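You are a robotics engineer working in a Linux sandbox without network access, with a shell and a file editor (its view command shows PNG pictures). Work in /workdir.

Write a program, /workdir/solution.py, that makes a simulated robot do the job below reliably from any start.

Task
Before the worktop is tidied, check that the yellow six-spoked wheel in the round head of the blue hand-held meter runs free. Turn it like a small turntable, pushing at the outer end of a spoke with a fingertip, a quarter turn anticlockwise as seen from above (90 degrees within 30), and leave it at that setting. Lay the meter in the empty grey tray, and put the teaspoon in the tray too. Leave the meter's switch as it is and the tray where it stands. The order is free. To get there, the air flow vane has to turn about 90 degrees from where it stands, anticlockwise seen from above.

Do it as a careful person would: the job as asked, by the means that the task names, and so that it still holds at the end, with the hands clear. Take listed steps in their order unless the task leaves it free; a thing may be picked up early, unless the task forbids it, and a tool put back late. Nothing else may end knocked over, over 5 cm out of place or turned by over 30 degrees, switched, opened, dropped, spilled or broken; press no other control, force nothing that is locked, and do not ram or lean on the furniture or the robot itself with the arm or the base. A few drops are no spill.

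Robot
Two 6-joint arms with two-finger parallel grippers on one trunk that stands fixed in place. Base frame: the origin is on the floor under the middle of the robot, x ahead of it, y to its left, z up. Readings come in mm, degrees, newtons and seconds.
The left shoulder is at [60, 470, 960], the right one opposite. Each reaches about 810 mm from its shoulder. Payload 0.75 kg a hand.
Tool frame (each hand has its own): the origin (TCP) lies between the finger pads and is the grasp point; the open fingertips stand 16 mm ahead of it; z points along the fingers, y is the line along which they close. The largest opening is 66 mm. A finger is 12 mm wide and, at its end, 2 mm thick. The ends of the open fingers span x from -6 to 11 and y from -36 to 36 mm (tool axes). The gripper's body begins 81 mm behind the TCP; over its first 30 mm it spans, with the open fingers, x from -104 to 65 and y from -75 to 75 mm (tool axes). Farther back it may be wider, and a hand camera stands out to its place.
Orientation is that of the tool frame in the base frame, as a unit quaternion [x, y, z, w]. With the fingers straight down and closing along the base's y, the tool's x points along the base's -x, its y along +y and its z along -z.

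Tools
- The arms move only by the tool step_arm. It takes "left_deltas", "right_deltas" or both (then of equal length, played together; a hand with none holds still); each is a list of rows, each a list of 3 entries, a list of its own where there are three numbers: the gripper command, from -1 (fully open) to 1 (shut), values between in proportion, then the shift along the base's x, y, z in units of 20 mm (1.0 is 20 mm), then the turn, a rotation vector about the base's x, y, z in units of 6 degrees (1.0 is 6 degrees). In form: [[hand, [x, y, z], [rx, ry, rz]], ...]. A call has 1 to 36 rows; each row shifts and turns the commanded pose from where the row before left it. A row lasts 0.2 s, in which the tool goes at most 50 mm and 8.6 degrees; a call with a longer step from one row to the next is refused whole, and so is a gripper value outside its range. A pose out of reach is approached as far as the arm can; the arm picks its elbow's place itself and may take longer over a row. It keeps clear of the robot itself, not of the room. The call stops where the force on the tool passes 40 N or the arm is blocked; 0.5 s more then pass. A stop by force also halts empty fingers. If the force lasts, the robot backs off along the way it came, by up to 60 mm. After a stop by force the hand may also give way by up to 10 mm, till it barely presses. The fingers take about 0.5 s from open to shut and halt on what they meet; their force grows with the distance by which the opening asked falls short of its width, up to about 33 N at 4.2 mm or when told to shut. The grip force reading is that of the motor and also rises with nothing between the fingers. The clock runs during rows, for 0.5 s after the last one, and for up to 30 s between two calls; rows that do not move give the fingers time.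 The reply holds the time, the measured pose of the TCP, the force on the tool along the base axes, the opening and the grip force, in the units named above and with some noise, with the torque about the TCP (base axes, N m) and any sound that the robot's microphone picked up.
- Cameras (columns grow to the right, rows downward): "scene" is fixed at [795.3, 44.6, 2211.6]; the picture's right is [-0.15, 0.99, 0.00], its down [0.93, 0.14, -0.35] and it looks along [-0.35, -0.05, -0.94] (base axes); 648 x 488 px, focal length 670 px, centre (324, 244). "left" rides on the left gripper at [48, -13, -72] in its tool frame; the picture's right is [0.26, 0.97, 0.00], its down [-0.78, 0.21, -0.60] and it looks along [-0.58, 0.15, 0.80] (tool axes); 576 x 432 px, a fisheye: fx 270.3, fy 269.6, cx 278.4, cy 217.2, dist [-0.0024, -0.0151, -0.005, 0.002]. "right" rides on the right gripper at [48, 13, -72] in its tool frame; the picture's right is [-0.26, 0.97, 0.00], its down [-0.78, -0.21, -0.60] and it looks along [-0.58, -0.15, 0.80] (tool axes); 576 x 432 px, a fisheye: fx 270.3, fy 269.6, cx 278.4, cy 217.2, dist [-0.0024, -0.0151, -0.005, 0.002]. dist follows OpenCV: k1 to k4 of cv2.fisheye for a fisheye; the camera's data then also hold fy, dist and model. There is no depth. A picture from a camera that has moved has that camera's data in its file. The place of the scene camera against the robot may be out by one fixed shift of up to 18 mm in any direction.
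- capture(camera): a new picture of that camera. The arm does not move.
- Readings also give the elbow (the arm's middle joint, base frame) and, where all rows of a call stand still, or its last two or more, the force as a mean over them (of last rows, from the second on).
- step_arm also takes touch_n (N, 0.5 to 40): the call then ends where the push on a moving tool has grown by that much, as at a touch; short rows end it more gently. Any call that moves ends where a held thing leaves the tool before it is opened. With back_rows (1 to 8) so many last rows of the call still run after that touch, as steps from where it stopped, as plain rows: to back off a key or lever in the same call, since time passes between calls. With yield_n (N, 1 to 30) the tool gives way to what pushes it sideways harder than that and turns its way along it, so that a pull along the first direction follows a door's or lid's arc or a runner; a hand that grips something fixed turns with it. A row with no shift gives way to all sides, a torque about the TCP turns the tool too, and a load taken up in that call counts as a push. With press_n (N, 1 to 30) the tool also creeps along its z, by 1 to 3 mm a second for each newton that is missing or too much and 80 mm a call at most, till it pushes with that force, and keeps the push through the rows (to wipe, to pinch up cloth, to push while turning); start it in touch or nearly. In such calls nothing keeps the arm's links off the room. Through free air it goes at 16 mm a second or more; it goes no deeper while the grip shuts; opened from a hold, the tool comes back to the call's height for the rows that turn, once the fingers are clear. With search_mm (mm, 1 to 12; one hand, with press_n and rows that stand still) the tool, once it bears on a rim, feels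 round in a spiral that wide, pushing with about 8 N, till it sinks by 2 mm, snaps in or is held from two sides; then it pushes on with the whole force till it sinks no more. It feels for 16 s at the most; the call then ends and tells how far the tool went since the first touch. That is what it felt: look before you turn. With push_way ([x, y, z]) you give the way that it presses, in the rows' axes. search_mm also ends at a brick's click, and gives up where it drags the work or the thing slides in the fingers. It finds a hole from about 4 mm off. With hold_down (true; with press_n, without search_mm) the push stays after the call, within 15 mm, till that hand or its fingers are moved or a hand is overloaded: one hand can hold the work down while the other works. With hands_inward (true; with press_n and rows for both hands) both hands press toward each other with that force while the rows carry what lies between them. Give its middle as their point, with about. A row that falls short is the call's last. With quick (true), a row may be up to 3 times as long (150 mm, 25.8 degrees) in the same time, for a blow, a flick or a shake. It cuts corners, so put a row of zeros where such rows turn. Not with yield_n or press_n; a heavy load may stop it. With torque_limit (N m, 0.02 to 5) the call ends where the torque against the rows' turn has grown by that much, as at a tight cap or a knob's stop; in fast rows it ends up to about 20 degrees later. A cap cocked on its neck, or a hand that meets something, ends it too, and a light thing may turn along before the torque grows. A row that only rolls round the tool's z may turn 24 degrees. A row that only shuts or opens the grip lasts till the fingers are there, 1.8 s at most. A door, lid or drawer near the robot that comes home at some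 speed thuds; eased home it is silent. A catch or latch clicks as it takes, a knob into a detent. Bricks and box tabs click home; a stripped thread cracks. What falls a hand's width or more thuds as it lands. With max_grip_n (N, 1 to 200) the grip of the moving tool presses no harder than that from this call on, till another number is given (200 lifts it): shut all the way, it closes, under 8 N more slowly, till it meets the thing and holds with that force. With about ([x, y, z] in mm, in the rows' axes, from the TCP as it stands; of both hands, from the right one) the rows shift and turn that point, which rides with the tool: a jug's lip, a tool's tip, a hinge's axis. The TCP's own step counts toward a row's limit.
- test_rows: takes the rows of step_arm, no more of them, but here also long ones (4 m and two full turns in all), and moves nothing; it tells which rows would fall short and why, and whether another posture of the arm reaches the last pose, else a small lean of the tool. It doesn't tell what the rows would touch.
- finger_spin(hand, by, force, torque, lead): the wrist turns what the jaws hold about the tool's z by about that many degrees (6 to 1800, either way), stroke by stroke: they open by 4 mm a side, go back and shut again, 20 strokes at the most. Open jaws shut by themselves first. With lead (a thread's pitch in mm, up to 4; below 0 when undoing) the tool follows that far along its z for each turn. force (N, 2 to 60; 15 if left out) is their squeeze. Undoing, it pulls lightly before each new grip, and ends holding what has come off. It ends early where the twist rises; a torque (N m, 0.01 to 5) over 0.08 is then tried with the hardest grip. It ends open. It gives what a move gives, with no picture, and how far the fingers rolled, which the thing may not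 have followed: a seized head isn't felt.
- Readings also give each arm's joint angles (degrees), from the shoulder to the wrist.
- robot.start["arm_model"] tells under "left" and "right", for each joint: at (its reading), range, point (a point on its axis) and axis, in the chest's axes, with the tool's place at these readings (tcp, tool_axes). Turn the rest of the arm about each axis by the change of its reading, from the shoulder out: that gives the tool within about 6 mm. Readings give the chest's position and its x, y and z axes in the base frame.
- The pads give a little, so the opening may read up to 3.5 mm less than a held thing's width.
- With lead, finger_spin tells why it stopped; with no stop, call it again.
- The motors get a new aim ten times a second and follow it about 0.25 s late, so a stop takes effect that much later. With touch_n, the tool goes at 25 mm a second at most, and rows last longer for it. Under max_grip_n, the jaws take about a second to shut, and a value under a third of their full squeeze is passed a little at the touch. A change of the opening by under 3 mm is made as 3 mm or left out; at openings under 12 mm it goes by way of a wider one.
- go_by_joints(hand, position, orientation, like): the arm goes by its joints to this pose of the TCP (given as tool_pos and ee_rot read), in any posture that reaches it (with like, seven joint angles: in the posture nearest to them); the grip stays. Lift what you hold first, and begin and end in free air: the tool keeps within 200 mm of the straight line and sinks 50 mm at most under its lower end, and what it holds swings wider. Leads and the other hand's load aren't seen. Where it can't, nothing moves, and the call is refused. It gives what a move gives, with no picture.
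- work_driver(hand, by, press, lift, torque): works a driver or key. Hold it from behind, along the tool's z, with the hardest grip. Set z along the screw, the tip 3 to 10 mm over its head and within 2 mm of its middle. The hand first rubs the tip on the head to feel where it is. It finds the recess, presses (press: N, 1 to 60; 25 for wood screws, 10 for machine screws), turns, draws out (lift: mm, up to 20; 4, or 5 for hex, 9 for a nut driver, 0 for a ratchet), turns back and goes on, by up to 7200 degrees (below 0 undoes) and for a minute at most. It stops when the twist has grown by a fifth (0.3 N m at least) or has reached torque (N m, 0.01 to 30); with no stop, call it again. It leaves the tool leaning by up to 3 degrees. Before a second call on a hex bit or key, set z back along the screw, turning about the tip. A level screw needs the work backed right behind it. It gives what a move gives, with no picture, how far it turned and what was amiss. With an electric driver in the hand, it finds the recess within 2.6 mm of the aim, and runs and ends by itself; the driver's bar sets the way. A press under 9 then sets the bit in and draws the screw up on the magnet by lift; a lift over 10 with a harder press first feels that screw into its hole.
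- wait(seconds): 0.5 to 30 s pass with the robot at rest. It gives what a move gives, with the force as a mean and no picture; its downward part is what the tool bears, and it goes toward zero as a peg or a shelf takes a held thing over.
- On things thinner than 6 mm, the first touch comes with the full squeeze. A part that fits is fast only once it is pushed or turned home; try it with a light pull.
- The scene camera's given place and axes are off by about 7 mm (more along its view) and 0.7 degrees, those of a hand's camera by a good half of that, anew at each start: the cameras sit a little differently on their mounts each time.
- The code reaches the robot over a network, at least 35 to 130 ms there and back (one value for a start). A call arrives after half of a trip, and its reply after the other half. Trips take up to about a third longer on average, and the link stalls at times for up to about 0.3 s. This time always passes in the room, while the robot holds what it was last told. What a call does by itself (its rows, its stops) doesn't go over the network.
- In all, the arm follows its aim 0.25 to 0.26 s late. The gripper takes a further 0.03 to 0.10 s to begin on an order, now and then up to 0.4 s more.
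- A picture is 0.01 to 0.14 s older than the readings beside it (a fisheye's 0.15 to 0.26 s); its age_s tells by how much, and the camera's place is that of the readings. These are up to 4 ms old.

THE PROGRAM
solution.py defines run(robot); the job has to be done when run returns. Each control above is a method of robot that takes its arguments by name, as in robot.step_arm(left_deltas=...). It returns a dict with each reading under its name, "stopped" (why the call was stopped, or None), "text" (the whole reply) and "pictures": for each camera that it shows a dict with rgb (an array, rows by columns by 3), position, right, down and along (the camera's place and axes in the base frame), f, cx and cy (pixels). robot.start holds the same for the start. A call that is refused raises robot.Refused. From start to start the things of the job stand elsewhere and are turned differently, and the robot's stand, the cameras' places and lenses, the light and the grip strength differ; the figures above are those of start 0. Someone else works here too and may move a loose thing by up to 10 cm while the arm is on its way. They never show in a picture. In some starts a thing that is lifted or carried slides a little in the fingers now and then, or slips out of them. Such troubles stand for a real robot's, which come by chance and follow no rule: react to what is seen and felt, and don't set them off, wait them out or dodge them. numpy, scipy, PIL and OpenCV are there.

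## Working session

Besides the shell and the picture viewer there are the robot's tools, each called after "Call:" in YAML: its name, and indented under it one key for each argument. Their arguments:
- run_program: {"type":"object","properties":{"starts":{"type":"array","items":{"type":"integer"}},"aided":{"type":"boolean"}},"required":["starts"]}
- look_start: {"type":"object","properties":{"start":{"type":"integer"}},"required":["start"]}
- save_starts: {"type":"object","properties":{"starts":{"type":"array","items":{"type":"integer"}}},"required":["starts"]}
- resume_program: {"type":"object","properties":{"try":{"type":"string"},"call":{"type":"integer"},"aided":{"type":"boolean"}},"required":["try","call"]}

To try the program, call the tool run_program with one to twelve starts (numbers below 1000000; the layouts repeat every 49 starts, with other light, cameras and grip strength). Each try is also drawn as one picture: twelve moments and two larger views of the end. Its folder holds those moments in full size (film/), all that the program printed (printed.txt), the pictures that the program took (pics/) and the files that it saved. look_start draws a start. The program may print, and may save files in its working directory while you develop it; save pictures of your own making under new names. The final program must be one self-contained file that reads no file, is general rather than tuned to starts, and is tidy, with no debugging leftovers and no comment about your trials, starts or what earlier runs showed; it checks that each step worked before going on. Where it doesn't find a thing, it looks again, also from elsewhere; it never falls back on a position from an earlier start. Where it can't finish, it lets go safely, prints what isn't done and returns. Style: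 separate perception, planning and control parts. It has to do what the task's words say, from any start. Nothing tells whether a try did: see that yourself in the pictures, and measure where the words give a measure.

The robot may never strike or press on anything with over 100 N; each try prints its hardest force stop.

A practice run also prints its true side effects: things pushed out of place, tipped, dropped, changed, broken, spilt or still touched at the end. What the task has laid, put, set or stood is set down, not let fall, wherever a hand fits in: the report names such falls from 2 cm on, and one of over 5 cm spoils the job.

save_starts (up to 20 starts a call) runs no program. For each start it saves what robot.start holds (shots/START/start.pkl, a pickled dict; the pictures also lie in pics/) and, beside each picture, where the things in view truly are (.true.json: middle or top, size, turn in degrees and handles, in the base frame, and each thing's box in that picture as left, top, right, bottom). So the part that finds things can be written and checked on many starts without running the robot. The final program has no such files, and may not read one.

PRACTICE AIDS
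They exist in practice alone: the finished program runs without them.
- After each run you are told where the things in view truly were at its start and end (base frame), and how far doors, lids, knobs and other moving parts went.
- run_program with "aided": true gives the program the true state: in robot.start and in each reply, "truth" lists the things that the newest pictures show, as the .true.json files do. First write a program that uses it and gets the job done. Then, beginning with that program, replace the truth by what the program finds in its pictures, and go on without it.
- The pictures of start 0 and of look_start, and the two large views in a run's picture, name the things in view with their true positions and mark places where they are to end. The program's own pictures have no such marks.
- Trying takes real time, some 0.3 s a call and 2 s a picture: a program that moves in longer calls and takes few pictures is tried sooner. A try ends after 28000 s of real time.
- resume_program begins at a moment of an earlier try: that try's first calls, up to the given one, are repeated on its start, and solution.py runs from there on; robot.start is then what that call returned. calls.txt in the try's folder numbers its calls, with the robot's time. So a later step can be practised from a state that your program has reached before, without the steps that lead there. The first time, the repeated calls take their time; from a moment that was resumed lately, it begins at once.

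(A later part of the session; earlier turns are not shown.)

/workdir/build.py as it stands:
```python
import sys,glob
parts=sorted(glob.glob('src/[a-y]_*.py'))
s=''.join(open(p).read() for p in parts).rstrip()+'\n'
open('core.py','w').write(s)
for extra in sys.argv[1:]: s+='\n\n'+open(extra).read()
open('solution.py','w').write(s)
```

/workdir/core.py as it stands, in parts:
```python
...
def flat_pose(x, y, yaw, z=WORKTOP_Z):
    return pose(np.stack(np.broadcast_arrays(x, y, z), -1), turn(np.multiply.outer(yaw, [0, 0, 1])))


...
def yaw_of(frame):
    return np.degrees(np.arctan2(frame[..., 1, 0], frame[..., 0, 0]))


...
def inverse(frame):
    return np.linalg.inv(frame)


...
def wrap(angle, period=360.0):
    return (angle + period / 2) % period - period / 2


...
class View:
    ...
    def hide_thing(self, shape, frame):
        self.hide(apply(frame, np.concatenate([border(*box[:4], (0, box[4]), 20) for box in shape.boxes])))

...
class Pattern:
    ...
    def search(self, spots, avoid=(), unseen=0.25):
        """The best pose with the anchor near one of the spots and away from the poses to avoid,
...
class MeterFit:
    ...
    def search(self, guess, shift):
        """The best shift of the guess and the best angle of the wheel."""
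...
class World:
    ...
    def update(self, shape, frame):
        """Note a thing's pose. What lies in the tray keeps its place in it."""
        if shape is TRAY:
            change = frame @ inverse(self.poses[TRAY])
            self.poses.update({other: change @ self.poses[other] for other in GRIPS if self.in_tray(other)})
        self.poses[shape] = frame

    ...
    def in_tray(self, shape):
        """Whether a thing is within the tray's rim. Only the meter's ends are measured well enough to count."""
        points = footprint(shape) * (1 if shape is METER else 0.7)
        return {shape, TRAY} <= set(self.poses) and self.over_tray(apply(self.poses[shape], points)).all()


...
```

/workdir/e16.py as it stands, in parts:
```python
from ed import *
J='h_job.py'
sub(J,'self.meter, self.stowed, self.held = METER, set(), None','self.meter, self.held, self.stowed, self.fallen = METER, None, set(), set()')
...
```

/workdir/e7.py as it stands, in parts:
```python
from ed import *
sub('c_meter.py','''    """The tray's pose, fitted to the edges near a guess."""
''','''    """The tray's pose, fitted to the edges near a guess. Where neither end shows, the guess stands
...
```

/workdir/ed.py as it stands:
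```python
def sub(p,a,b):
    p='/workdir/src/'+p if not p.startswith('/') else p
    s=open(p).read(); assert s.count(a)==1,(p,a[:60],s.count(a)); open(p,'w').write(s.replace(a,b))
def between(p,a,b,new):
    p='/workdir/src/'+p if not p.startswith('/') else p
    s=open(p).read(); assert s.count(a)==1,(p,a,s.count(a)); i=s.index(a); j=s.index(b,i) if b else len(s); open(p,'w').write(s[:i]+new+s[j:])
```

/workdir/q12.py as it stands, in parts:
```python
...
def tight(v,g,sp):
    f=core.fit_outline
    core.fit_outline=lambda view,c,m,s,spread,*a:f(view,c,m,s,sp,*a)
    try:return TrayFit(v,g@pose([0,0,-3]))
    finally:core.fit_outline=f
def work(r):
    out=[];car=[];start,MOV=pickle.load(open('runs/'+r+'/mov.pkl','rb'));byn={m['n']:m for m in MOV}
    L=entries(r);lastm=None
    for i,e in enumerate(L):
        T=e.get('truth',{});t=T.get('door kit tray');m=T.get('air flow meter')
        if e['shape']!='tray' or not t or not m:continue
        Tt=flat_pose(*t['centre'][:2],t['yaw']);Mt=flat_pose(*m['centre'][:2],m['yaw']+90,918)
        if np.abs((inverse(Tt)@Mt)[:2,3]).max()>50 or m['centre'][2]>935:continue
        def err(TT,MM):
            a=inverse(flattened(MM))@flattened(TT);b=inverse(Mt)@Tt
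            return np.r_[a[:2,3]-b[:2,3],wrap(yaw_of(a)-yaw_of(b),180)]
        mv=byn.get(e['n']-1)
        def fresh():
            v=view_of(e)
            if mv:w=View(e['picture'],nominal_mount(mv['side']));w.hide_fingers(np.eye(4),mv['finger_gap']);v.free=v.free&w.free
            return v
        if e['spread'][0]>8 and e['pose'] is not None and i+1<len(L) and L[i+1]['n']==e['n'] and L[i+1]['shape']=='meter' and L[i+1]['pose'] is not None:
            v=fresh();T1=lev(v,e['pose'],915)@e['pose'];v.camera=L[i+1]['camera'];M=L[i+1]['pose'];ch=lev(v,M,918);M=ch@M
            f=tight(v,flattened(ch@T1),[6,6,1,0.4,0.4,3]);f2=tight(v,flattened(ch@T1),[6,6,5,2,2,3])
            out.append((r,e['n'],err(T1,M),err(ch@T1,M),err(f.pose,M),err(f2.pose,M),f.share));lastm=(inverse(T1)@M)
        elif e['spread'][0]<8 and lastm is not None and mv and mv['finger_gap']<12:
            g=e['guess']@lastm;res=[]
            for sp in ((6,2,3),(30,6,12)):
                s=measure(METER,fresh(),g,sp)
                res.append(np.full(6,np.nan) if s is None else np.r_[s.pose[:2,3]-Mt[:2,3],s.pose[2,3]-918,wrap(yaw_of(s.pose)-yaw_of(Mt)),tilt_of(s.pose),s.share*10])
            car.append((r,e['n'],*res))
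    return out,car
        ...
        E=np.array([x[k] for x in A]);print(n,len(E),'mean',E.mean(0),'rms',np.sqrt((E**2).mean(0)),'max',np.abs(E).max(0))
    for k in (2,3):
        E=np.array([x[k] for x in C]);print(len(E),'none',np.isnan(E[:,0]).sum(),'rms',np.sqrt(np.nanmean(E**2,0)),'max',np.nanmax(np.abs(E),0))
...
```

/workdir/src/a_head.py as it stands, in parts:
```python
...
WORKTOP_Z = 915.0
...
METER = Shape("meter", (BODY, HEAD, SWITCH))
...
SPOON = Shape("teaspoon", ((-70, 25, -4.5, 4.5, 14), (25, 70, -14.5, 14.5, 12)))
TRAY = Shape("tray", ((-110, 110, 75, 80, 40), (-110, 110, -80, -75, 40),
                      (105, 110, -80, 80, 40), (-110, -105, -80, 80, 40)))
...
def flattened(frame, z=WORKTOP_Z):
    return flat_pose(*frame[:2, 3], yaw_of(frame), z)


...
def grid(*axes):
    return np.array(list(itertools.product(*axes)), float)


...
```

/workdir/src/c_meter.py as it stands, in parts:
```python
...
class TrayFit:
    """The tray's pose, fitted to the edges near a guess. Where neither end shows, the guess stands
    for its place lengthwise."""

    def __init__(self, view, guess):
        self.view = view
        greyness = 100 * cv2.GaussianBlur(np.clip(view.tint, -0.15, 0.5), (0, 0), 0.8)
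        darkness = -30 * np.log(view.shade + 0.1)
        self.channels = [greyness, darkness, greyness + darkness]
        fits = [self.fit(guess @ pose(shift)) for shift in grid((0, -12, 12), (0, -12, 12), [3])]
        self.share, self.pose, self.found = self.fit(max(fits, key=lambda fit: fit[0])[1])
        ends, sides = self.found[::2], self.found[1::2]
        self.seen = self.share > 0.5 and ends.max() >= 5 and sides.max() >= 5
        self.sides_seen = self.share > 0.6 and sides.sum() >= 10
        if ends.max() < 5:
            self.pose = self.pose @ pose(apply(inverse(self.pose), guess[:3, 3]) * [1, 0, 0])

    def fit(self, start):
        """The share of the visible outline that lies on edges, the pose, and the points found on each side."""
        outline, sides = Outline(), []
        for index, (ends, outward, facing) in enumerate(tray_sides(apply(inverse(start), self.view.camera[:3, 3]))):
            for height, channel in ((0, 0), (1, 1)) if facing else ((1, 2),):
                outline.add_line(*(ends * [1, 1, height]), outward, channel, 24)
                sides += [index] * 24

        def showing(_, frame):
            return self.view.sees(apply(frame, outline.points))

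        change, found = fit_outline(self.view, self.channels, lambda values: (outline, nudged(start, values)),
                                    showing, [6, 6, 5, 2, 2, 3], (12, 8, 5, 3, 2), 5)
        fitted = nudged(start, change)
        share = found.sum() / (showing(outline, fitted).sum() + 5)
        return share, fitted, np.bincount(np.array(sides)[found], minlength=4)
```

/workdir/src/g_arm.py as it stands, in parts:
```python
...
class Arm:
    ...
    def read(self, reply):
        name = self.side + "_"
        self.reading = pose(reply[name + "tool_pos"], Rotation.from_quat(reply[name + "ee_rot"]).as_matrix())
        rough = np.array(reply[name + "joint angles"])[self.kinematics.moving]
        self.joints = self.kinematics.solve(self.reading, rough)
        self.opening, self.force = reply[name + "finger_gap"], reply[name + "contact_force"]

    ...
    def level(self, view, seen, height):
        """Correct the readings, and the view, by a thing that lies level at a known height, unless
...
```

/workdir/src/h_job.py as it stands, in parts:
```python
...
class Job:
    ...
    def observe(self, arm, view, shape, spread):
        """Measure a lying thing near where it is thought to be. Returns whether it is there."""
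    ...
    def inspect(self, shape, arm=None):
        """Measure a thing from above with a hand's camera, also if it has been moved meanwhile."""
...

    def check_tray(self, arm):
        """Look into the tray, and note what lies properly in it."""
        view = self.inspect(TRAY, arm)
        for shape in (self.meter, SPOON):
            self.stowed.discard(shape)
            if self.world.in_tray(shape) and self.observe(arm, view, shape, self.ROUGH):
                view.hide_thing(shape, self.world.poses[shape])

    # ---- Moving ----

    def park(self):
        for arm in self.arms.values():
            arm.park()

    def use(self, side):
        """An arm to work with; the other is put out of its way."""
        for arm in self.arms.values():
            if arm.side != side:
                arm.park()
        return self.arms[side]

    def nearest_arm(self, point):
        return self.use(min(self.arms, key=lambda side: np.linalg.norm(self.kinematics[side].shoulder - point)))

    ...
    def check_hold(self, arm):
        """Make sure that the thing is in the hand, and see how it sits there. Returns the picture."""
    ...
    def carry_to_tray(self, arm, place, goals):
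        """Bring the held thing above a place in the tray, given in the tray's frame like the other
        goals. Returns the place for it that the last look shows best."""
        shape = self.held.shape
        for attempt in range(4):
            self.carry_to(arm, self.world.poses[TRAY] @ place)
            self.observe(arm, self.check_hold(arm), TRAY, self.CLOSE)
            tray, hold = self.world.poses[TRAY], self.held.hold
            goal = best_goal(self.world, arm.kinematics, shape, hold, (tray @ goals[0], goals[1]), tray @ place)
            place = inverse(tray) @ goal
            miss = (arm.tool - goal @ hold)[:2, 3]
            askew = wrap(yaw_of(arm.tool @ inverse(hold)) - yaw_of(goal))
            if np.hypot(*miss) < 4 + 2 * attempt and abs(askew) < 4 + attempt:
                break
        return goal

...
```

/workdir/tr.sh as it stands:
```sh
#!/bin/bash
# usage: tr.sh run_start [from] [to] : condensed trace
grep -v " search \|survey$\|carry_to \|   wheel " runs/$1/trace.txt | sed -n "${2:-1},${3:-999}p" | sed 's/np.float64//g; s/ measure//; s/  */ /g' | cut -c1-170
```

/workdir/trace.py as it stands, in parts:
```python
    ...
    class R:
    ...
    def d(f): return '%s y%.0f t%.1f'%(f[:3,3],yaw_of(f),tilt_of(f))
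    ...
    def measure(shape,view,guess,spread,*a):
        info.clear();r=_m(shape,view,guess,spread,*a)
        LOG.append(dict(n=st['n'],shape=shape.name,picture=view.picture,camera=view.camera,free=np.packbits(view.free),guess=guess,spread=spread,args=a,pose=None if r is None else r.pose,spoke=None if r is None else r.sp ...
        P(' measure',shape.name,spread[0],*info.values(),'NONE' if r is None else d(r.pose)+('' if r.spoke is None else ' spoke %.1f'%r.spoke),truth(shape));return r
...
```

```bash
cd /workdir && cat > an14.py <<'E'
# placing error of the spoon in the tray's frame
import glob,re,sys,numpy as np
from core import *
num=r' *(-?[\d.]+)';R=[]
for r in sorted(sum((glob.glob('runs/%s_start*'%a) for a in sys.argv[1:]),[])):
    shape=goal=tray=None;looks=0
    for l in open(r+'/trace.txt'):
        if ' pick ' in l: shape=l.split()[-1];goal=None;looks=0
        m=re.search(r'measure tray (\d+) .*\] y(-?\d+) t[\d.]+ TRUE \['+num*3+r'\] (-?\d+)',l)
        if m:
            yt=float(m[6]);yt+=180*(abs(wrap(yt-float(m[2])))>90);tray=flat_pose(float(m[3]),float(m[4]),yt)
        if 'measure tray 6' in l:looks+=1
        m=re.search(r'goal rel \['+num*3+r' *\] y(-?\d+)',l)
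        if m and shape=='teaspoon':goal=np.array(m.groups(),float)
        if 'TROUBLE' in l:goal=None
        m=re.search(r'measure teaspoon .*TRUE \['+num*3+r'\] (-?\d+)',l)
        if m and goal is not None:
            s=inverse(tray)@flat_pose(float(m[1]),float(m[2]),float(m[4]))
            R.append((s[0,3]-goal[0],(s[1,3]-goal[1])*np.sign(goal[1]),wrap(yaw_of(s)-goal[3]),looks,r[5:]));goal=None
A=np.array([x[:4] for x in R],float);print(len(A),'mean',A.mean(0).round(1),'rms',np.sqrt((A**2).mean(0)).round(1))
for x in sorted(R,key=lambda x:-np.hypot(x[0]/2,x[1]))[:7]:print('%5.1f %5.1f %4.0f %d %s'%x)
E
python an14.py 028 029 030 031 032 035
```

```text
29 mean [ 3.7 -1.1 -0.6  1.8] rms [7.6 6.  2.2 1.9]
  0.1  17.4   -6 1 035_start124
 14.0 -14.5   -4 4 035_start133
 22.6   5.2   -1 4 035_start103
  6.4 -10.8   -1 2 032_start99
 -1.2 -10.0    0 3 032_start126
  6.3  -8.3   -2 1 031_start3
 14.2   3.6   -1 2 035_start106
```

```bash
cd /workdir && for s in 035_start124 032_start126; do ./tr.sh $s | tail -22 | grep -v "miss\|lower" | cut -c1-150; echo; done
```

```text
207.6 #132 teaspoon 6 0.41 [ 373.7 -306.1 915. ] y-171 t0.0 TRUE [ 372. -303. 922.] -176 t13
208.9 #134 teaspoon 6 0.41 [ 375. -305. 915.] y-171 t0.0 TRUE [ 372. -303. 922.] -176 t13
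218.5 #142 touch_down [-0.2 -0.5 0.7] F[ 0.2 0.5 16.2] slack 185
220.5 #144 check_hold gap 6.5 hold [-34. 0.2 16. ] y0 p-0.0 thing [ 375.3 -306.9 915.4] y-170 t0.4 slack 186
222.5 #146 check_hold gap 6.5 hold [-34. 0.2 16. ] y0 p-0.0 thing [ 375.8 -305.4 967. ] y-170 t0.1 slack 161
228.9 #150 check_hold gap 6.5 hold [-34. 0.2 16. ] y0 p-0.0 thing [487.8 -63.8 973.7] y83 t16.9 slack 35
228.9 #150 tray 6 [0 0 0 8] 0.62 NONE TRUE [434. -39. 935.] 82 t0
228.9 #150 carry_to_tray goal rel [-20. -42. 3.] y-0 t0.0
228.9 #150 set_down right 
243.8 #162 touch_down [-0.8 0.6 1.9] F[-15.8 -13.7 1.4] slack 39
251.9 #167 check_tray right
258.5 #170 tray 30 0.52 [17 15 24 19] 0.94 [436.9 -37.1 910.2] y83 t0.4 TRUE [434. -39. 935.] 82 t0
258.5 #170 meter 30 0.9 [40 78 48 17] 1.00 [420.4 -35.4 922.1] y-98 t0.7 spoke 4.2 TRUE [419. -36. 933.] -99 t0 w94.2
258.5 #170 teaspoon 30 0.68 [490.8 -63.6 918. ] y77 t0.0 TRUE [490. -67. 926.] 76 t13

186.9 #122 check_hold gap 5.2 hold [-14.4 -0.1 17.5] y180 p12.0 thing [ 476.3 -253. 917.7] y-89 t0.2 slack 80
189.0 #124 check_hold gap 5.2 hold [-14.4 -0.1 17.5] y180 p12.0 thing [ 476.6 -254.5 965.4] y-89 t0.1 slack 64
198.4 #129 check_hold gap 5.2 hold [-14.4 -0.1 17.5] y180 p12.0 thing [364.1 45.4 985.8] y87 t11.5 slack 26
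198.4 #129 tray 6 [ 0 11 0 19] 0.86 [388. 41.7 912.6] y86 t0.9 TRUE [386. 35. 935.] -94 t0
199.7 #131 check_hold gap 5.2 hold [-14.4 -0.1 17.5] y180 p12.0 thing [350.9 46.6 977.4] y86 t11.3 slack 38
199.7 #131 tray 6 [ 0 10 0 17] 0.84 [394.4 40.9 912.8] y86 t0.8 TRUE [386. 35. 935.] -94 t0
201.1 #133 check_hold gap 5.2 hold [-14.4 -0.1 17.5] y180 p12.0 thing [357.3 43.7 963.8] y86 t11.3 slack 38
201.1 #133 tray 6 [ 0 8 0 14] 0.81 [397.2 40.3 914.6] y86 t0.8 TRUE [386. 35. 935.] -94 t0
201.1 #133 carry_to_tray goal rel [ 0. 42. 3.] y0 t0.0
201.1 #133 set_down right 
212.2 #142 touch_down [ 0.9 -0.4 4.1] F[-7.1 -8.7 -0.7] slack 38
221.5 #147 check_tray right
223.7 #149 tray 30 0.49 [11 31 48 9] 0.82 [392.9 31.9 920.8] y86 t3.8 TRUE [386. 35. 935.] -94 t0
223.7 #149 meter 30 0.81 [40 71 48 15] 0.99 [420.2 40.2 917.7] y-95 t4.8 spoke -2.8 TRUE [409. 34. 933.] -95 t0 w87.0
223.7 #149 teaspoon 30 0.82 [355.8 34.6 918. ] y84 t0.0 TRUE [354. 36. 926.] 86 t5
```

```bash
cd /workdir && python - <<'E'
from ed import *
sub('c_meter.py','''    """The tray's pose, fitted to the edges near a guess. Where neither end shows, the guess stands
    for its place lengthwise."""

    def __init__(self, view, guess):
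        self.view = view
''','''    """The tray's pose, fitted to the edges near a guess whose tilt may be off by so much. Where
    neither end shows, the guess stands for its place lengthwise."""

    def __init__(self, view, guess, tilt=2.0):
        self.view, self.spread = view, [6, 6, 2.5 * tilt, tilt, tilt, 3]
''')
sub('c_meter.py','grid((0, -12, 12), (0, -12, 12), [3])','grid((0, -12, 12), (0, -12, 12), [1.5 * tilt])')
sub('c_meter.py','showing, [6, 6, 5, 2, 2, 3], (12','showing, self.spread, (12')
between('h_job.py','    def check_tray(self','    # ---- Moving','''    def check_tray(self, arm):
        """Look into the tray, and note what lies properly in it."""
        view = self.inspect(TRAY, arm)
        for shape in (self.meter, SPOON):
            self.stowed.discard(shape)
            if self.world.in_tray(shape) and self.observe(arm, view, shape, self.ROUGH):
                if shape is METER and shape in self.stowed:  # It has levelled the view better than the tray can.
                    fit = TrayFit(view, flattened(self.world.poses[TRAY]), 0.4)
                    if fit.seen:
                        self.world.poses[TRAY] = flattened(fit.pose)
                view.hide_thing(shape, self.world.poses[shape])

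    def sight_tray(self, arm, view):
        """Measure the tray from just above it. If the meter lies in it, that is the better mark."""
        poses = self.world.poses
        for spread in (self.CLOSE, self.ROUGH) if METER in self.stowed else ():
            sighting = measure(METER, view, poses[METER], spread)
            if sighting is not None and sighting.share > 0.85:
                self.world.update(TRAY, arm.level(view, sighting.pose @ inverse(poses[METER]) @ poses[TRAY], WORKTOP_Z))
                return
        self.observe(arm, view, TRAY, self.CLOSE)

''')
sub('h_job.py','self.observe(arm, self.check_hold(arm), TRAY, self.CLOSE)','self.sight_tray(arm, self.check_hold(arm))')
E
awk 'length>120' src/*.py; python build.py trace.py
python - <<'E'
import re
s=open('/workdir/q12.py').read()
s=s.replace("f=tight(v,flattened(ch@T1),[6,6,1,0.4,0.4,3]);f2=tight(v,flattened(ch@T1),[6,6,5,2,2,3])","f=TrayFit(v,flattened(T1),0.4);f2=TrayFit(v,flattened(ch@T1),0.4)")
s=s[:s.index("    for k in (2,3):")]+"    for x in sorted(A,key=lambda x:-np.abs(x[4]).max())[:5]:print(*x)\n"
open('/workdir/q12.py','w').write(s)
E
python q12.py 030 031 032 035
```

```text
now 155 mean [0.5 0.5 0.1] rms [4.5 5.3 0.6] max [36.2 12.1  4.1]
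same picture 155 mean [0.4 0.  0.1] rms [2.6 3.3 0.6] max [26.4 31.1  4.2]
tight refit 155 mean [0.5 0.2 0. ] rms [3.2 1.5 0.5] max [36.2  4.1  1.3]
free refit 155 mean [ 0.3 -0.   0. ] rms [1.5 2.7 0.5] max [ 4.7 28.2  1.3]
032_start102 206 [36.2 10.8  4.1] [26.4 17.5  4.2] [36.2  0.2 -0.1] [ 2.  -2.   0.9] 0.49473684210526314
035_start118 106 [ 9.2  5.3 -0. ] [ 4.8  0.1 -0.1] [4.7 0.4 0. ] [4.7 0.4 0. ] 0.8761061946902655
035_start118 148 [ 9.5  6.4 -0.4] [ 4.8  1.1 -0.4] [ 4.7  1.3 -0.4] [ 4.7  1.3 -0.4] 0.8761061946902655
035_start127 259 [11.   4.4 -0.2] [ 0.9  1.5 -0.2] [ 4.4  1.2 -0.1] [ 4.4  1.2 -0.1] 0.7102803738317757
035_start109 179 [ 1.9 -4.2 -0.5] [-4.6 -4.6 -0.5] [-1.2 -4.1  0.1] [-1.2 -4.1  0.1] 0.6859504132231405
```

```bash
cd /workdir && ls && python build.py trace.py && wc -l solution.py && cat ev.sh && ls runs 2>/dev/null | tail -5
```

```text
an1.py
an10.py
an11.py
an12.py
an13.py
an14.py
an2.py
an3.py
an4.py
an5.py
an6.py
an7.py
an8.py
an9.py
build.py
cam.py
core.py
e1.py
e10.py
e11.py
e12.py
e13.py
e14.py
e15.py
e16.py
e2.py
e3.py
e4.py
e5.py
e6.py
e7.py
e8.py
e9.py
ed.py
ev.sh
explib.py
geo1.py
geo2.py
geo3.py
inject.py
inject2.py
inject3.py
jl.py
jp.py
kin.py
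lp.py
m1.pkl
m1.py
mont.py
mv.py
old
p1.py
p2.py
p3.py
p4.py
p5.py
pics
q1.py
q10.py
q11.py
q12.py
q2.py
q3.py
q9.pkl
q9.py
res.py
runs
sc.py
shots
showlog.py
skipwheel.py
sm.sh
solution.py
src
start0
summ.py
t1.py
t2.py
t3.py
t4.py
tol.py
tr.sh
trace.py
v1.py
v2.py
v3.py
view
w1.py
w2.py
w3.py
w4.py
w5.py
w6.py
wh.sh
x1.py
x2.py
x3.py
x4.py
x5.py
x6.py
1781 solution.py
#!/bin/bash
# key events of runs
for r in runs/$1_start*; do echo "== $r"; grep -h "MOVED\|plan_\|TROUBLE\|STOP\|touch_down\|SOUND\|NONE\|Error\|search_by" $r/trace.txt | grep -v "measure tray 6 " | sed 's/np.float64//g; s/  */ /g; s/\(\.[0-9]\)[0-9]*/\1/g' | cut -c1-${2:-150}; done
035_start121
035_start124
035_start127
035_start130
035_start133
```

```bash
cd /workdir && cat src/h_job.py
```

```text
Held = namedtuple("Held", "shape hold origin")


class Job:
    """The steps of the job, each of which looks whether it worked."""

    ROUGH, CLOSE, TRACKED = (30, 6, 12), (6, 2, 3), (3, 1, 1)

    def __init__(self, robot):
        self.robot = robot
        self.arms = {side: Arm(robot, side) for side in ("left", "right")}
        self.kinematics = {side: arm.kinematics for side, arm in self.arms.items()}
        self.world, self.wheel = World(), Wheel()
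        self.scene_shift, self.meter_by_hand = np.zeros(3), None
        self.misses, self.failed_carries, self.stops_made = defaultdict(list), defaultdict(list), Counter()
        self.meter, self.held, self.laid_at = METER, None, {}
        self.stowed, self.fallen = set(), set()

    # ---- Looking ----

    def survey(self):
        """Park the hands, and find the things with the scene camera. What a hand's camera has seen
        lying in the tray is left as it is."""
        self.park()
        view, poses = View(self.robot.capture(camera="scene")["pictures"]["scene"]), self.world.poses
        view.camera = pose(self.scene_shift) @ view.camera
        settled = self.stowed and self.stowed | {TRAY}
        for shape in (shape for shape in (self.meter, SPOON, TRAY) if shape not in settled):
            around = (poses if shape in (TRAY, TOPPLED) else self.laid_at).get(shape)
            frame = search_for(shape, view, self.false_places(shape), around)
            if frame is not None:
                poses[shape] = self.align_scene(view, frame) if shape is METER else frame
        if TRAY not in poses:
            self.search_by_hand(TRAY)
        self.world.map_worktop(view)

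    def align_scene(self, view, meter):
        """Shift the scene camera so that it agrees with the hands' last sight of the meter."""
        by_hand, self.meter_by_hand = self.meter_by_hand, None
        if by_hand is None or distance(meter, by_hand) > 45:
            return meter
        shift = (by_hand - meter)[:3, 3] * [1, 1, 0]
        self.scene_shift += shift
        view.camera = pose(shift) @ view.camera
        return pose(shift) @ meter

    def false_places(self, shape):
        """Places where a thing seemed to be, but a close look has missed it more than once."""
        return [place for place in self.misses[shape] if (distance(np.array(self.misses[shape]), place) < 35).sum() > 1]

    def search_by_hand(self, shape):
        """Look for a thing in the tray, and from one place after another above the worktop."""
        def views():
            for arm in self.arms.values() if shape is not TRAY else ():
                yield self.inspect(TRAY, self.use(arm.side)), self.world.poses[TRAY]
            for point in grid((420, 560), (0, 220, -220, 440, -440), [WORKTOP_Z]):
                arm = self.nearest_arm(point)
                arm.move(arm.kinematics.lookout(point, LOOKOUT_HEIGHT + 50))
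                yield arm.look(), None

        for view, tray in views():
            around = self.laid_at.get(shape) if tray is None else tray
            frame = search_for(shape, self.without_meter(view, shape), self.false_places(shape), around, tray)
            if frame is not None:
                self.world.poses[shape] = frame
                return
        raise Trouble("the %s is nowhere to be seen" % shape.name)

    def without_meter(self, view, shape):
        """The meter's edges could pass for the spoon, and are left out when that is sought."""
        if shape is SPOON and self.meter in self.stowed:
            view.hide_thing(self.meter, self.world.poses[self.meter])
        return view

    def observe(self, arm, view, shape, spread):
        """Measure a lying thing near where it is thought to be. Returns whether it is there."""
        tray = self.world.tray_under(shape)
        sighting = measure(shape, view, self.world.poses[shape], spread, tray)
        if sighting is None:
            return False
        frame, height = sighting.pose, floor_height(tray)
        if shape is TRAY or (shape is METER and tilt_of(frame) < 9 and abs(frame[2, 3] - height) < 18):
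            frame = arm.level(view, frame, height)
        self.world.update(shape, frame)
        self.stowed.discard(shape)
        if shape is not TRAY and self.world.in_tray(shape) and tilt_of(frame) < 9:
            self.stowed.add(shape)
        if shape is METER:
            self.meter_by_hand = frame
        if sighting.spoke is not None:
            self.wheel.note(sighting.spoke)
        return True

    def inspect(self, shape, arm=None):
        """Measure a thing from above with a hand's camera, also if it has been moved meanwhile."""
        if shape not in self.world.poses:
            self.search_by_hand(shape)
        expected = self.world.poses[shape]
        arm = arm or self.nearest_arm(expected[:3, 3])
        for height in (LOOKOUT_HEIGHT, LOOKOUT_HEIGHT - 25):
            arm.move(arm.kinematics.lookout(self.world.poses[shape][:3, 3], height))
            view = self.without_meter(arm.look(), shape)
            if self.observe(arm, view, shape, self.ROUGH):
                return view
            frame = search_for(shape, view, (), expected, self.world.tray_under(shape))
            self.world.poses[shape] = expected if frame is None else frame
        frame = self.world.poses.pop(shape)
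        self.stowed -= set(GRIPS) if shape is TRAY else {shape}
        if shape is self.meter and self.find_fallen_meter(arm, view, flattened(frame)):
            if shape is not self.meter:
                raise Trouble("the meter has rolled over")
            return view
        self.misses[shape].append(expected)
        raise Trouble("the %s is not where it seemed to be" % shape.name)

    def find_fallen_meter(self, arm, view, near):
        """Look whether the meter leans on something near a pose, or lies on its side there."""
        sightings = [measure(METER, view, guess, self.ROUGH) for guess in propped_up(METER, near)]
        best = max(filter(None, sightings), key=lambda sighting: sighting.share, default=None)
        frame = search_for(TOPPLED, view, (), near) if best is None else best.pose
        self.meter = TOPPLED if best is None and frame is not None else METER
        if frame is not None:
            self.world.poses[self.meter] = frame
        return frame is not None and self.observe(arm, view, self.meter, self.CLOSE)

    def check_tray(self, arm):
        """Look into the tray, and note what lies properly in it."""
        view = self.inspect(TRAY, arm)
        for shape in (self.meter, SPOON):
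            self.stowed.discard(shape)
            if self.world.in_tray(shape) and self.observe(arm, view, shape, self.ROUGH):
                if shape is METER and shape in self.stowed:  # It has levelled the view better than the tray can.
                    fit = TrayFit(view, flattened(self.world.poses[TRAY]), 0.4)
                    if fit.seen:
                        self.world.poses[TRAY] = flattened(fit.pose)
                view.hide_thing(shape, self.world.poses[shape])

    def sight_tray(self, arm, view):
        """Measure the tray from just above it. If the meter lies in it, that is the better mark."""
        poses = self.world.poses
        for spread in (self.CLOSE, self.ROUGH) if METER in self.stowed else ():
            sighting = measure(METER, view, poses[METER], spread)
            if sighting is not None and sighting.share > 0.85:
                self.world.update(TRAY, arm.level(view, sighting.pose @ inverse(poses[METER]) @ poses[TRAY], WORKTOP_Z))
                return
        self.observe(arm, view, TRAY, self.CLOSE)

    # ---- Moving ----

    def park(self):
        for arm in self.arms.values():
            arm.park()

    def use(self, side):
        """An arm to work with; the other is put out of its way."""
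        for arm in self.arms.values():
            if arm.side != side:
                arm.park()
        return self.arms[side]

    def nearest_arm(self, point):
        return self.use(min(self.arms, key=lambda side: np.linalg.norm(self.kinematics[side].shoulder - point)))

    def approach(self, arm, shape, target, spread, tolerance, planned):
        """Go to the pose that target() gives for a thing's pose, and look and correct till it is met."""
        for _ in range(4):
            arm.move(target(self.world.poses[shape]), 120 if spread is self.ROUGH else 50)
            if not self.observe(arm, arm.look(), shape, spread):
                raise Trouble("the %s was lost from sight" % shape.name)
            frame = self.world.poses[shape]
            if distance(frame, planned) > 30 or abs(wrap(yaw_of(frame) - yaw_of(planned))) > 15:
                raise Trouble("the %s has been moved" % shape.name)
            miss = (arm.tool - arm.kinematics.within_reach(target(frame)))[:3, 3]
            if np.linalg.norm(miss * [1, 1, 0.4]) < tolerance:
                return
        if np.linalg.norm(miss * [1, 1, 0.4]) > 2.5 * tolerance:
            raise Trouble("the hand does not get to its place over the %s" % shape.name)

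    # ---- The wheel ----

    def read_wheel(self):
        self.inspect(self.meter)
        if self.wheel.first is None or self.meter is TOPPLED:
            raise Trouble("the wheel's spokes cannot be made out")

    def turn_wheel(self):
        self.read_wheel()
        planned = self.world.poses[METER]
        stroke = plan_stroke(self.world, self.kinematics, self.wheel.spoke, self.wheel.lacking)
        arm = self.use(stroke.side)

        def above(height):
            return lambda meter: meter @ stroke.tool(stroke.start, height, min(arm.opening, PUSH_OPENING + 2))

        self.approach(arm, METER, above(80), self.ROUGH, 20, planned)
        arm.set_opening(PUSH_OPENING)
        self.approach(arm, METER, above(30), self.CLOSE, 4, planned)
        self.approach(arm, METER, above(14), self.TRACKED, 1.5, planned)
        self.approach(arm, METER, above(6), self.TRACKED, 1.5, planned)
        lacking = self.wheel.lacking
        self.push_round(arm, stroke)
        for height in (6, 20):
            arm.creep(raised(arm.tool, height))
            self.track_wheel(arm, stroke.way * COASTING)
        arm.rise(FREE_HEIGHT)
        arm.set_opening(FULL_OPENING)
        self.inspect(METER, arm)
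        if abs(self.wheel.lacking) > abs(lacking) - 8:
            raise Trouble("the wheel did not follow the fingertip")

    def track_wheel(self, arm, expected):
        """Look at the wheel, which is expected to have turned by about this much, and again for as long
        as it may be spinning. Returns whether it was seen."""
        for looks in range(12):
            sighting = measure(METER, arm.look(), self.world.poses[METER], self.TRACKED)
            if sighting is None or sighting.spoke is None:
                return looks > 0
            self.world.update(METER, sighting.pose)
            change = self.wheel.note(sighting.spoke, expected)
            if abs(change) < 2 or (looks == 0 and abs(change - expected) < 8):
                break
            expected = np.clip(change / 2, -15, 15)
        return True

    def push_round(self, arm, stroke):
        """Set the fingertip between two spokes and take it round, looking after each short step."""
        way, angle, depth = stroke.way, stroke.start, 0.0
        unseen, turned = 0.0, self.wheel.turned
        while True:
            arm.creep(self.world.poses[METER] @ stroke.tool(angle, depth, arm.opening))
            if self.track_wheel(arm, way * max(COASTING, 0.75 * unseen)):
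                unseen = 0.0
            slip = way * (angle - stroke.start - (self.wheel.turned - turned))
            step = min(PUSH_STEP, way * self.wheel.lacking - unseen - 4, way * (stroke.end - angle) + 10)
            if step < 3 or unseen > 1.5 * PUSH_STEP or slip > 45:
                return
            tip = apply(inverse(self.world.poses[METER]) @ arm.tool, stroke.tip(arm.opening)) - HUB
            depth = max(-0.5 if stroke.pitch else -1.5, min(tip[2] - 1.2, 0.5))
            angle, unseen = angle + way * step, unseen + step

    # ---- Carrying ----

    def stow(self, shape):
        """Take a thing to the tray, or as far as one arm can bring it. What has fallen into the tray
        is laid anew."""
        fallen = shape in self.fallen
        self.fallen.discard(shape)
        self.inspect(shape)
        if shape in self.stowed and not fallen:
            return
        if self.meter not in self.world.poses:
            raise Trouble("the meter might be in the way")
        goals = goal_places(self.world, self.kinematics, shape)
        failed = self.failed_carries[shape]
        carry = plan_carry(self.world, self.kinematics, shape, goals, failed, self.stops_made[shape])
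        failed.append(carry)
        arm, to_tray = self.use(carry.side), self.world.over_tray(carry.place[:3, 3])
        from_tray = inverse(self.world.poses[TRAY])
        if to_tray:
            self.check_tray(arm)
            if shape is not SPOON:
                self.rehearse(arm, shape, from_tray @ carry.place @ carry.hold)
        self.pick(arm, shape, carry.hold, carry.take)
        if to_tray:
            place = self.carry_to_tray(arm, from_tray @ carry.place, (from_tray @ goals[0], goals[1]))
        else:
            place = carry.place
            self.carry_to(arm, place)
        self.set_down(arm, place)
        failed.clear()
        if to_tray:
            self.check_tray(arm)
        else:
            self.stops_made[shape] += 1
            self.inspect(shape, arm)

    def rehearse(self, arm, shape, tool):
        """Measure the tray from above a tool pose in its frame. The arm's errors change with its posture,
        and the tray will be hidden when the hand comes there with the thing."""
        tool = arm.kinematics.leaned(self.world.poses[TRAY] @ tool, GRIPS[shape].release.lean)
        arm.move(arm.kinematics.tipped(raised(tool, CARRY_HEIGHT + 30)))
        view = arm.look()
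        if not self.observe(arm, view, TRAY, self.CLOSE):
            self.observe(arm, view, TRAY, self.ROUGH)

    def pick(self, arm, shape, hold, take):
        planned = self.world.poses[shape]

        def above(height):
            return lambda thing: pose(height * thing[:3, 2]) @ arm.kinematics.leaned(thing @ hold, take.lean)

        def drawn_back(thing):
            return arm.kinematics.tipped(above(34)(thing) @ pose([0, 0, -55]))

        self.approach(arm, shape, drawn_back, self.ROUGH, 15, planned)
        arm.set_opening(take.opening)
        height, tolerance = {METER: (34, 2), TOPPLED: (42, 3), SPOON: (34, 3)}[shape]
        self.approach(arm, shape, above(height), self.CLOSE, tolerance, planned)
        thing = self.world.poses[shape]
        if shape is SPOON:
            self.touch_down(arm, above(0)(thing))
        elif arm.lower(above(-1)(thing)) and distance(arm.tool, thing @ hold) > 7:
            raise Trouble("the fingers met something on their way round the meter")
        arm.set_opening(0, 6)
        self.held = Held(shape, hold, self.world.poses.pop(shape))
        self.stowed.discard(shape)
        self.laid_at.pop(shape, None)
        self.check_hold(arm)

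    def check_hold(self, arm):
        """Make sure that the thing is in the hand, and see how it sits there. Returns the picture."""
        shape, hold, _ = self.held
        view = arm.look()
        if not GRIPS[shape].held[0] < arm.opening < GRIPS[shape].held[1]:
            raise Trouble("the %s is not in the fingers" % shape.name)
        if shape is METER:
            guess = arm.tool @ inverse(hold)
            sighting = measure(shape, view, guess, (4, 4, 3)) or measure(shape, view, guess, (12, 12, 4))
            # Without its wheel in sight, the meter's place is too unsure to believe a large slide.
            if sighting is not None and (sighting.spoke is not None or distance(sighting.pose, guess) < 9):
                self.held = self.held._replace(hold=inverse(sighting.pose) @ arm.tool)
                if sighting.spoke is not None:
                    self.wheel.note(sighting.spoke)
        view.hide_thing(shape, arm.tool @ inverse(self.held.hold))
        return view

    def carry_to(self, arm, place):
        """Lift the held thing and bring it above a place."""
        shape, hold, _ = self.held
        thing = arm.tool @ inverse(hold)
        start, end = (flattened(frame, WORKTOP_Z + CARRY_HEIGHT) for frame in (thing, place))
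        path = carry_path(self.world, arm.kinematics, shape, hold, start, end)
        if thing[2, 3] < start[2, 3] - 10 or path[0, 2, 3] > arm.tool[2, 3] + 10:
            lift = raised(start @ hold, max(path[0, 2, 3] - (start @ hold)[2, 3], 0))
            arm.move(arm.kinematics.tipped(arm.kinematics.leaned(lift, GRIPS[shape].release.lean)), 60)
            self.check_hold(arm)
            path = carry_path(self.world, arm.kinematics, shape, self.held.hold, start, end)
        for piece in np.array_split(path, 1 + len(path) // 8):  # The arm sags as it reaches out.
            arm.follow(piece)

    def carry_to_tray(self, arm, place, goals):
        """Bring the held thing above a place in the tray, given in the tray's frame like the other
        goals. Returns the place for it that the last look shows best."""
        shape = self.held.shape
        for attempt in range(4):
            self.carry_to(arm, self.world.poses[TRAY] @ place)
            self.sight_tray(arm, self.check_hold(arm))
            tray, hold = self.world.poses[TRAY], self.held.hold
            goal = best_goal(self.world, arm.kinematics, shape, hold, (tray @ goals[0], goals[1]), tray @ place)
            place = inverse(tray) @ goal
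            miss = (arm.tool - goal @ hold)[:2, 3]
            askew = wrap(yaw_of(arm.tool @ inverse(hold)) - yaw_of(goal))
            if np.hypot(*miss) < 4 + 2 * attempt and abs(askew) < 4 + attempt:
                break
        return goal

    def touch_down(self, arm, target):
        """Lower the hand till it touches, which it should do near a pose."""
        for _ in range(2):  # A joint that reverses can stall the hand for a moment.
            if not (arm.lower(raised(target, 14)) or arm.lower(raised(target, -24), 5.5)):
                raise Trouble("the hand found no surface")
            if arm.tool[2, 3] < target[2, 3] + 14:
                return
        raise Trouble("the hand met something too soon")

    def set_down(self, arm, place):
        shape, hold, _ = self.held
        release = GRIPS[shape].release
        self.touch_down(arm, arm.kinematics.leaned(place @ hold, release.lean))
        if shape is SPOON:
            arm.move(raised(arm.tool, 4), 20)  # Fingertips that open on the tray's floor drag it along.
        arm.set_opening(release.opening, 5)
        self.held = None
        self.world.poses[shape] = self.laid_at[shape] = place
        arm.move(arm.kinematics.tipped(raised(arm.tool, CARRY_HEIGHT)), 50)
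        arm.rise(FREE_HEIGHT)
        arm.set_opening(FULL_OPENING)

    def let_go(self):
        """After trouble: lay down what a hand still holds, note where it has lost a thing, and take
        the hands up."""
        for arm in self.arms.values():
            if self.held is not None and arm.grip == 1 and arm.opening > GRIPS[self.held.shape].held[0]:
                try:
                    self.carry_to(arm, self.held.origin)
                    self.set_down(arm, self.held.origin)
                except Trouble:
                    arm.lower(raised(arm.tool, WORKTOP_Z - arm.tool[2, 3]))
                    arm.set_opening(arm.opening + 10)
            elif self.held is not None and arm.grip == 1:
                thing = arm.tool @ inverse(self.held.hold)
                self.world.poses[self.held.shape] = flattened(thing)
                self.fallen.add(self.held.shape)
            arm.rise(FREE_HEIGHT)
        self.held = None

    # ---- The whole job ----

    def steps_left(self):
        """What is still to do, as {what is not done: the step that does it}."""
        steps = {}
        if self.wheel.first is None:
            steps["the wheel is not looked at"] = self.read_wheel
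        elif abs(self.wheel.lacking) > WHEEL_TOLERANCE - (4 if self.world.in_tray(METER) else 8):
            steps["the wheel is not at a quarter turn"] = self.turn_wheel
        for shape in (self.meter, SPOON):
            if shape not in self.stowed - self.fallen:
                steps["the %s is not in the tray" % shape.name] = partial(self.stow, shape)
        return steps


def run(robot):
    job, failures = Job(robot), Counter()
    troubles = Trouble, robot.Refused, LookupError, ValueError
    for _ in range(MOST_ROUNDS):
        task = "the things are not found"
        try:
            job.let_go()
            job.survey()
            steps = job.steps_left()
            task = next((name for name in steps if failures[name] < MOST_FAILURES), None)
            if task is None:
                break
            steps[task]()
        except troubles as trouble:
            print("Trouble: %s." % trouble)
            failures[task] += 1
            if failures["the things are not found"] >= MOST_FAILURES:
                break
    try:
        job.let_go()
        job.park()
    except troubles as trouble:
        print("The hands are not clear: %s." % trouble)
    for name in job.steps_left():
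        print("Not done: %s." % name)
```

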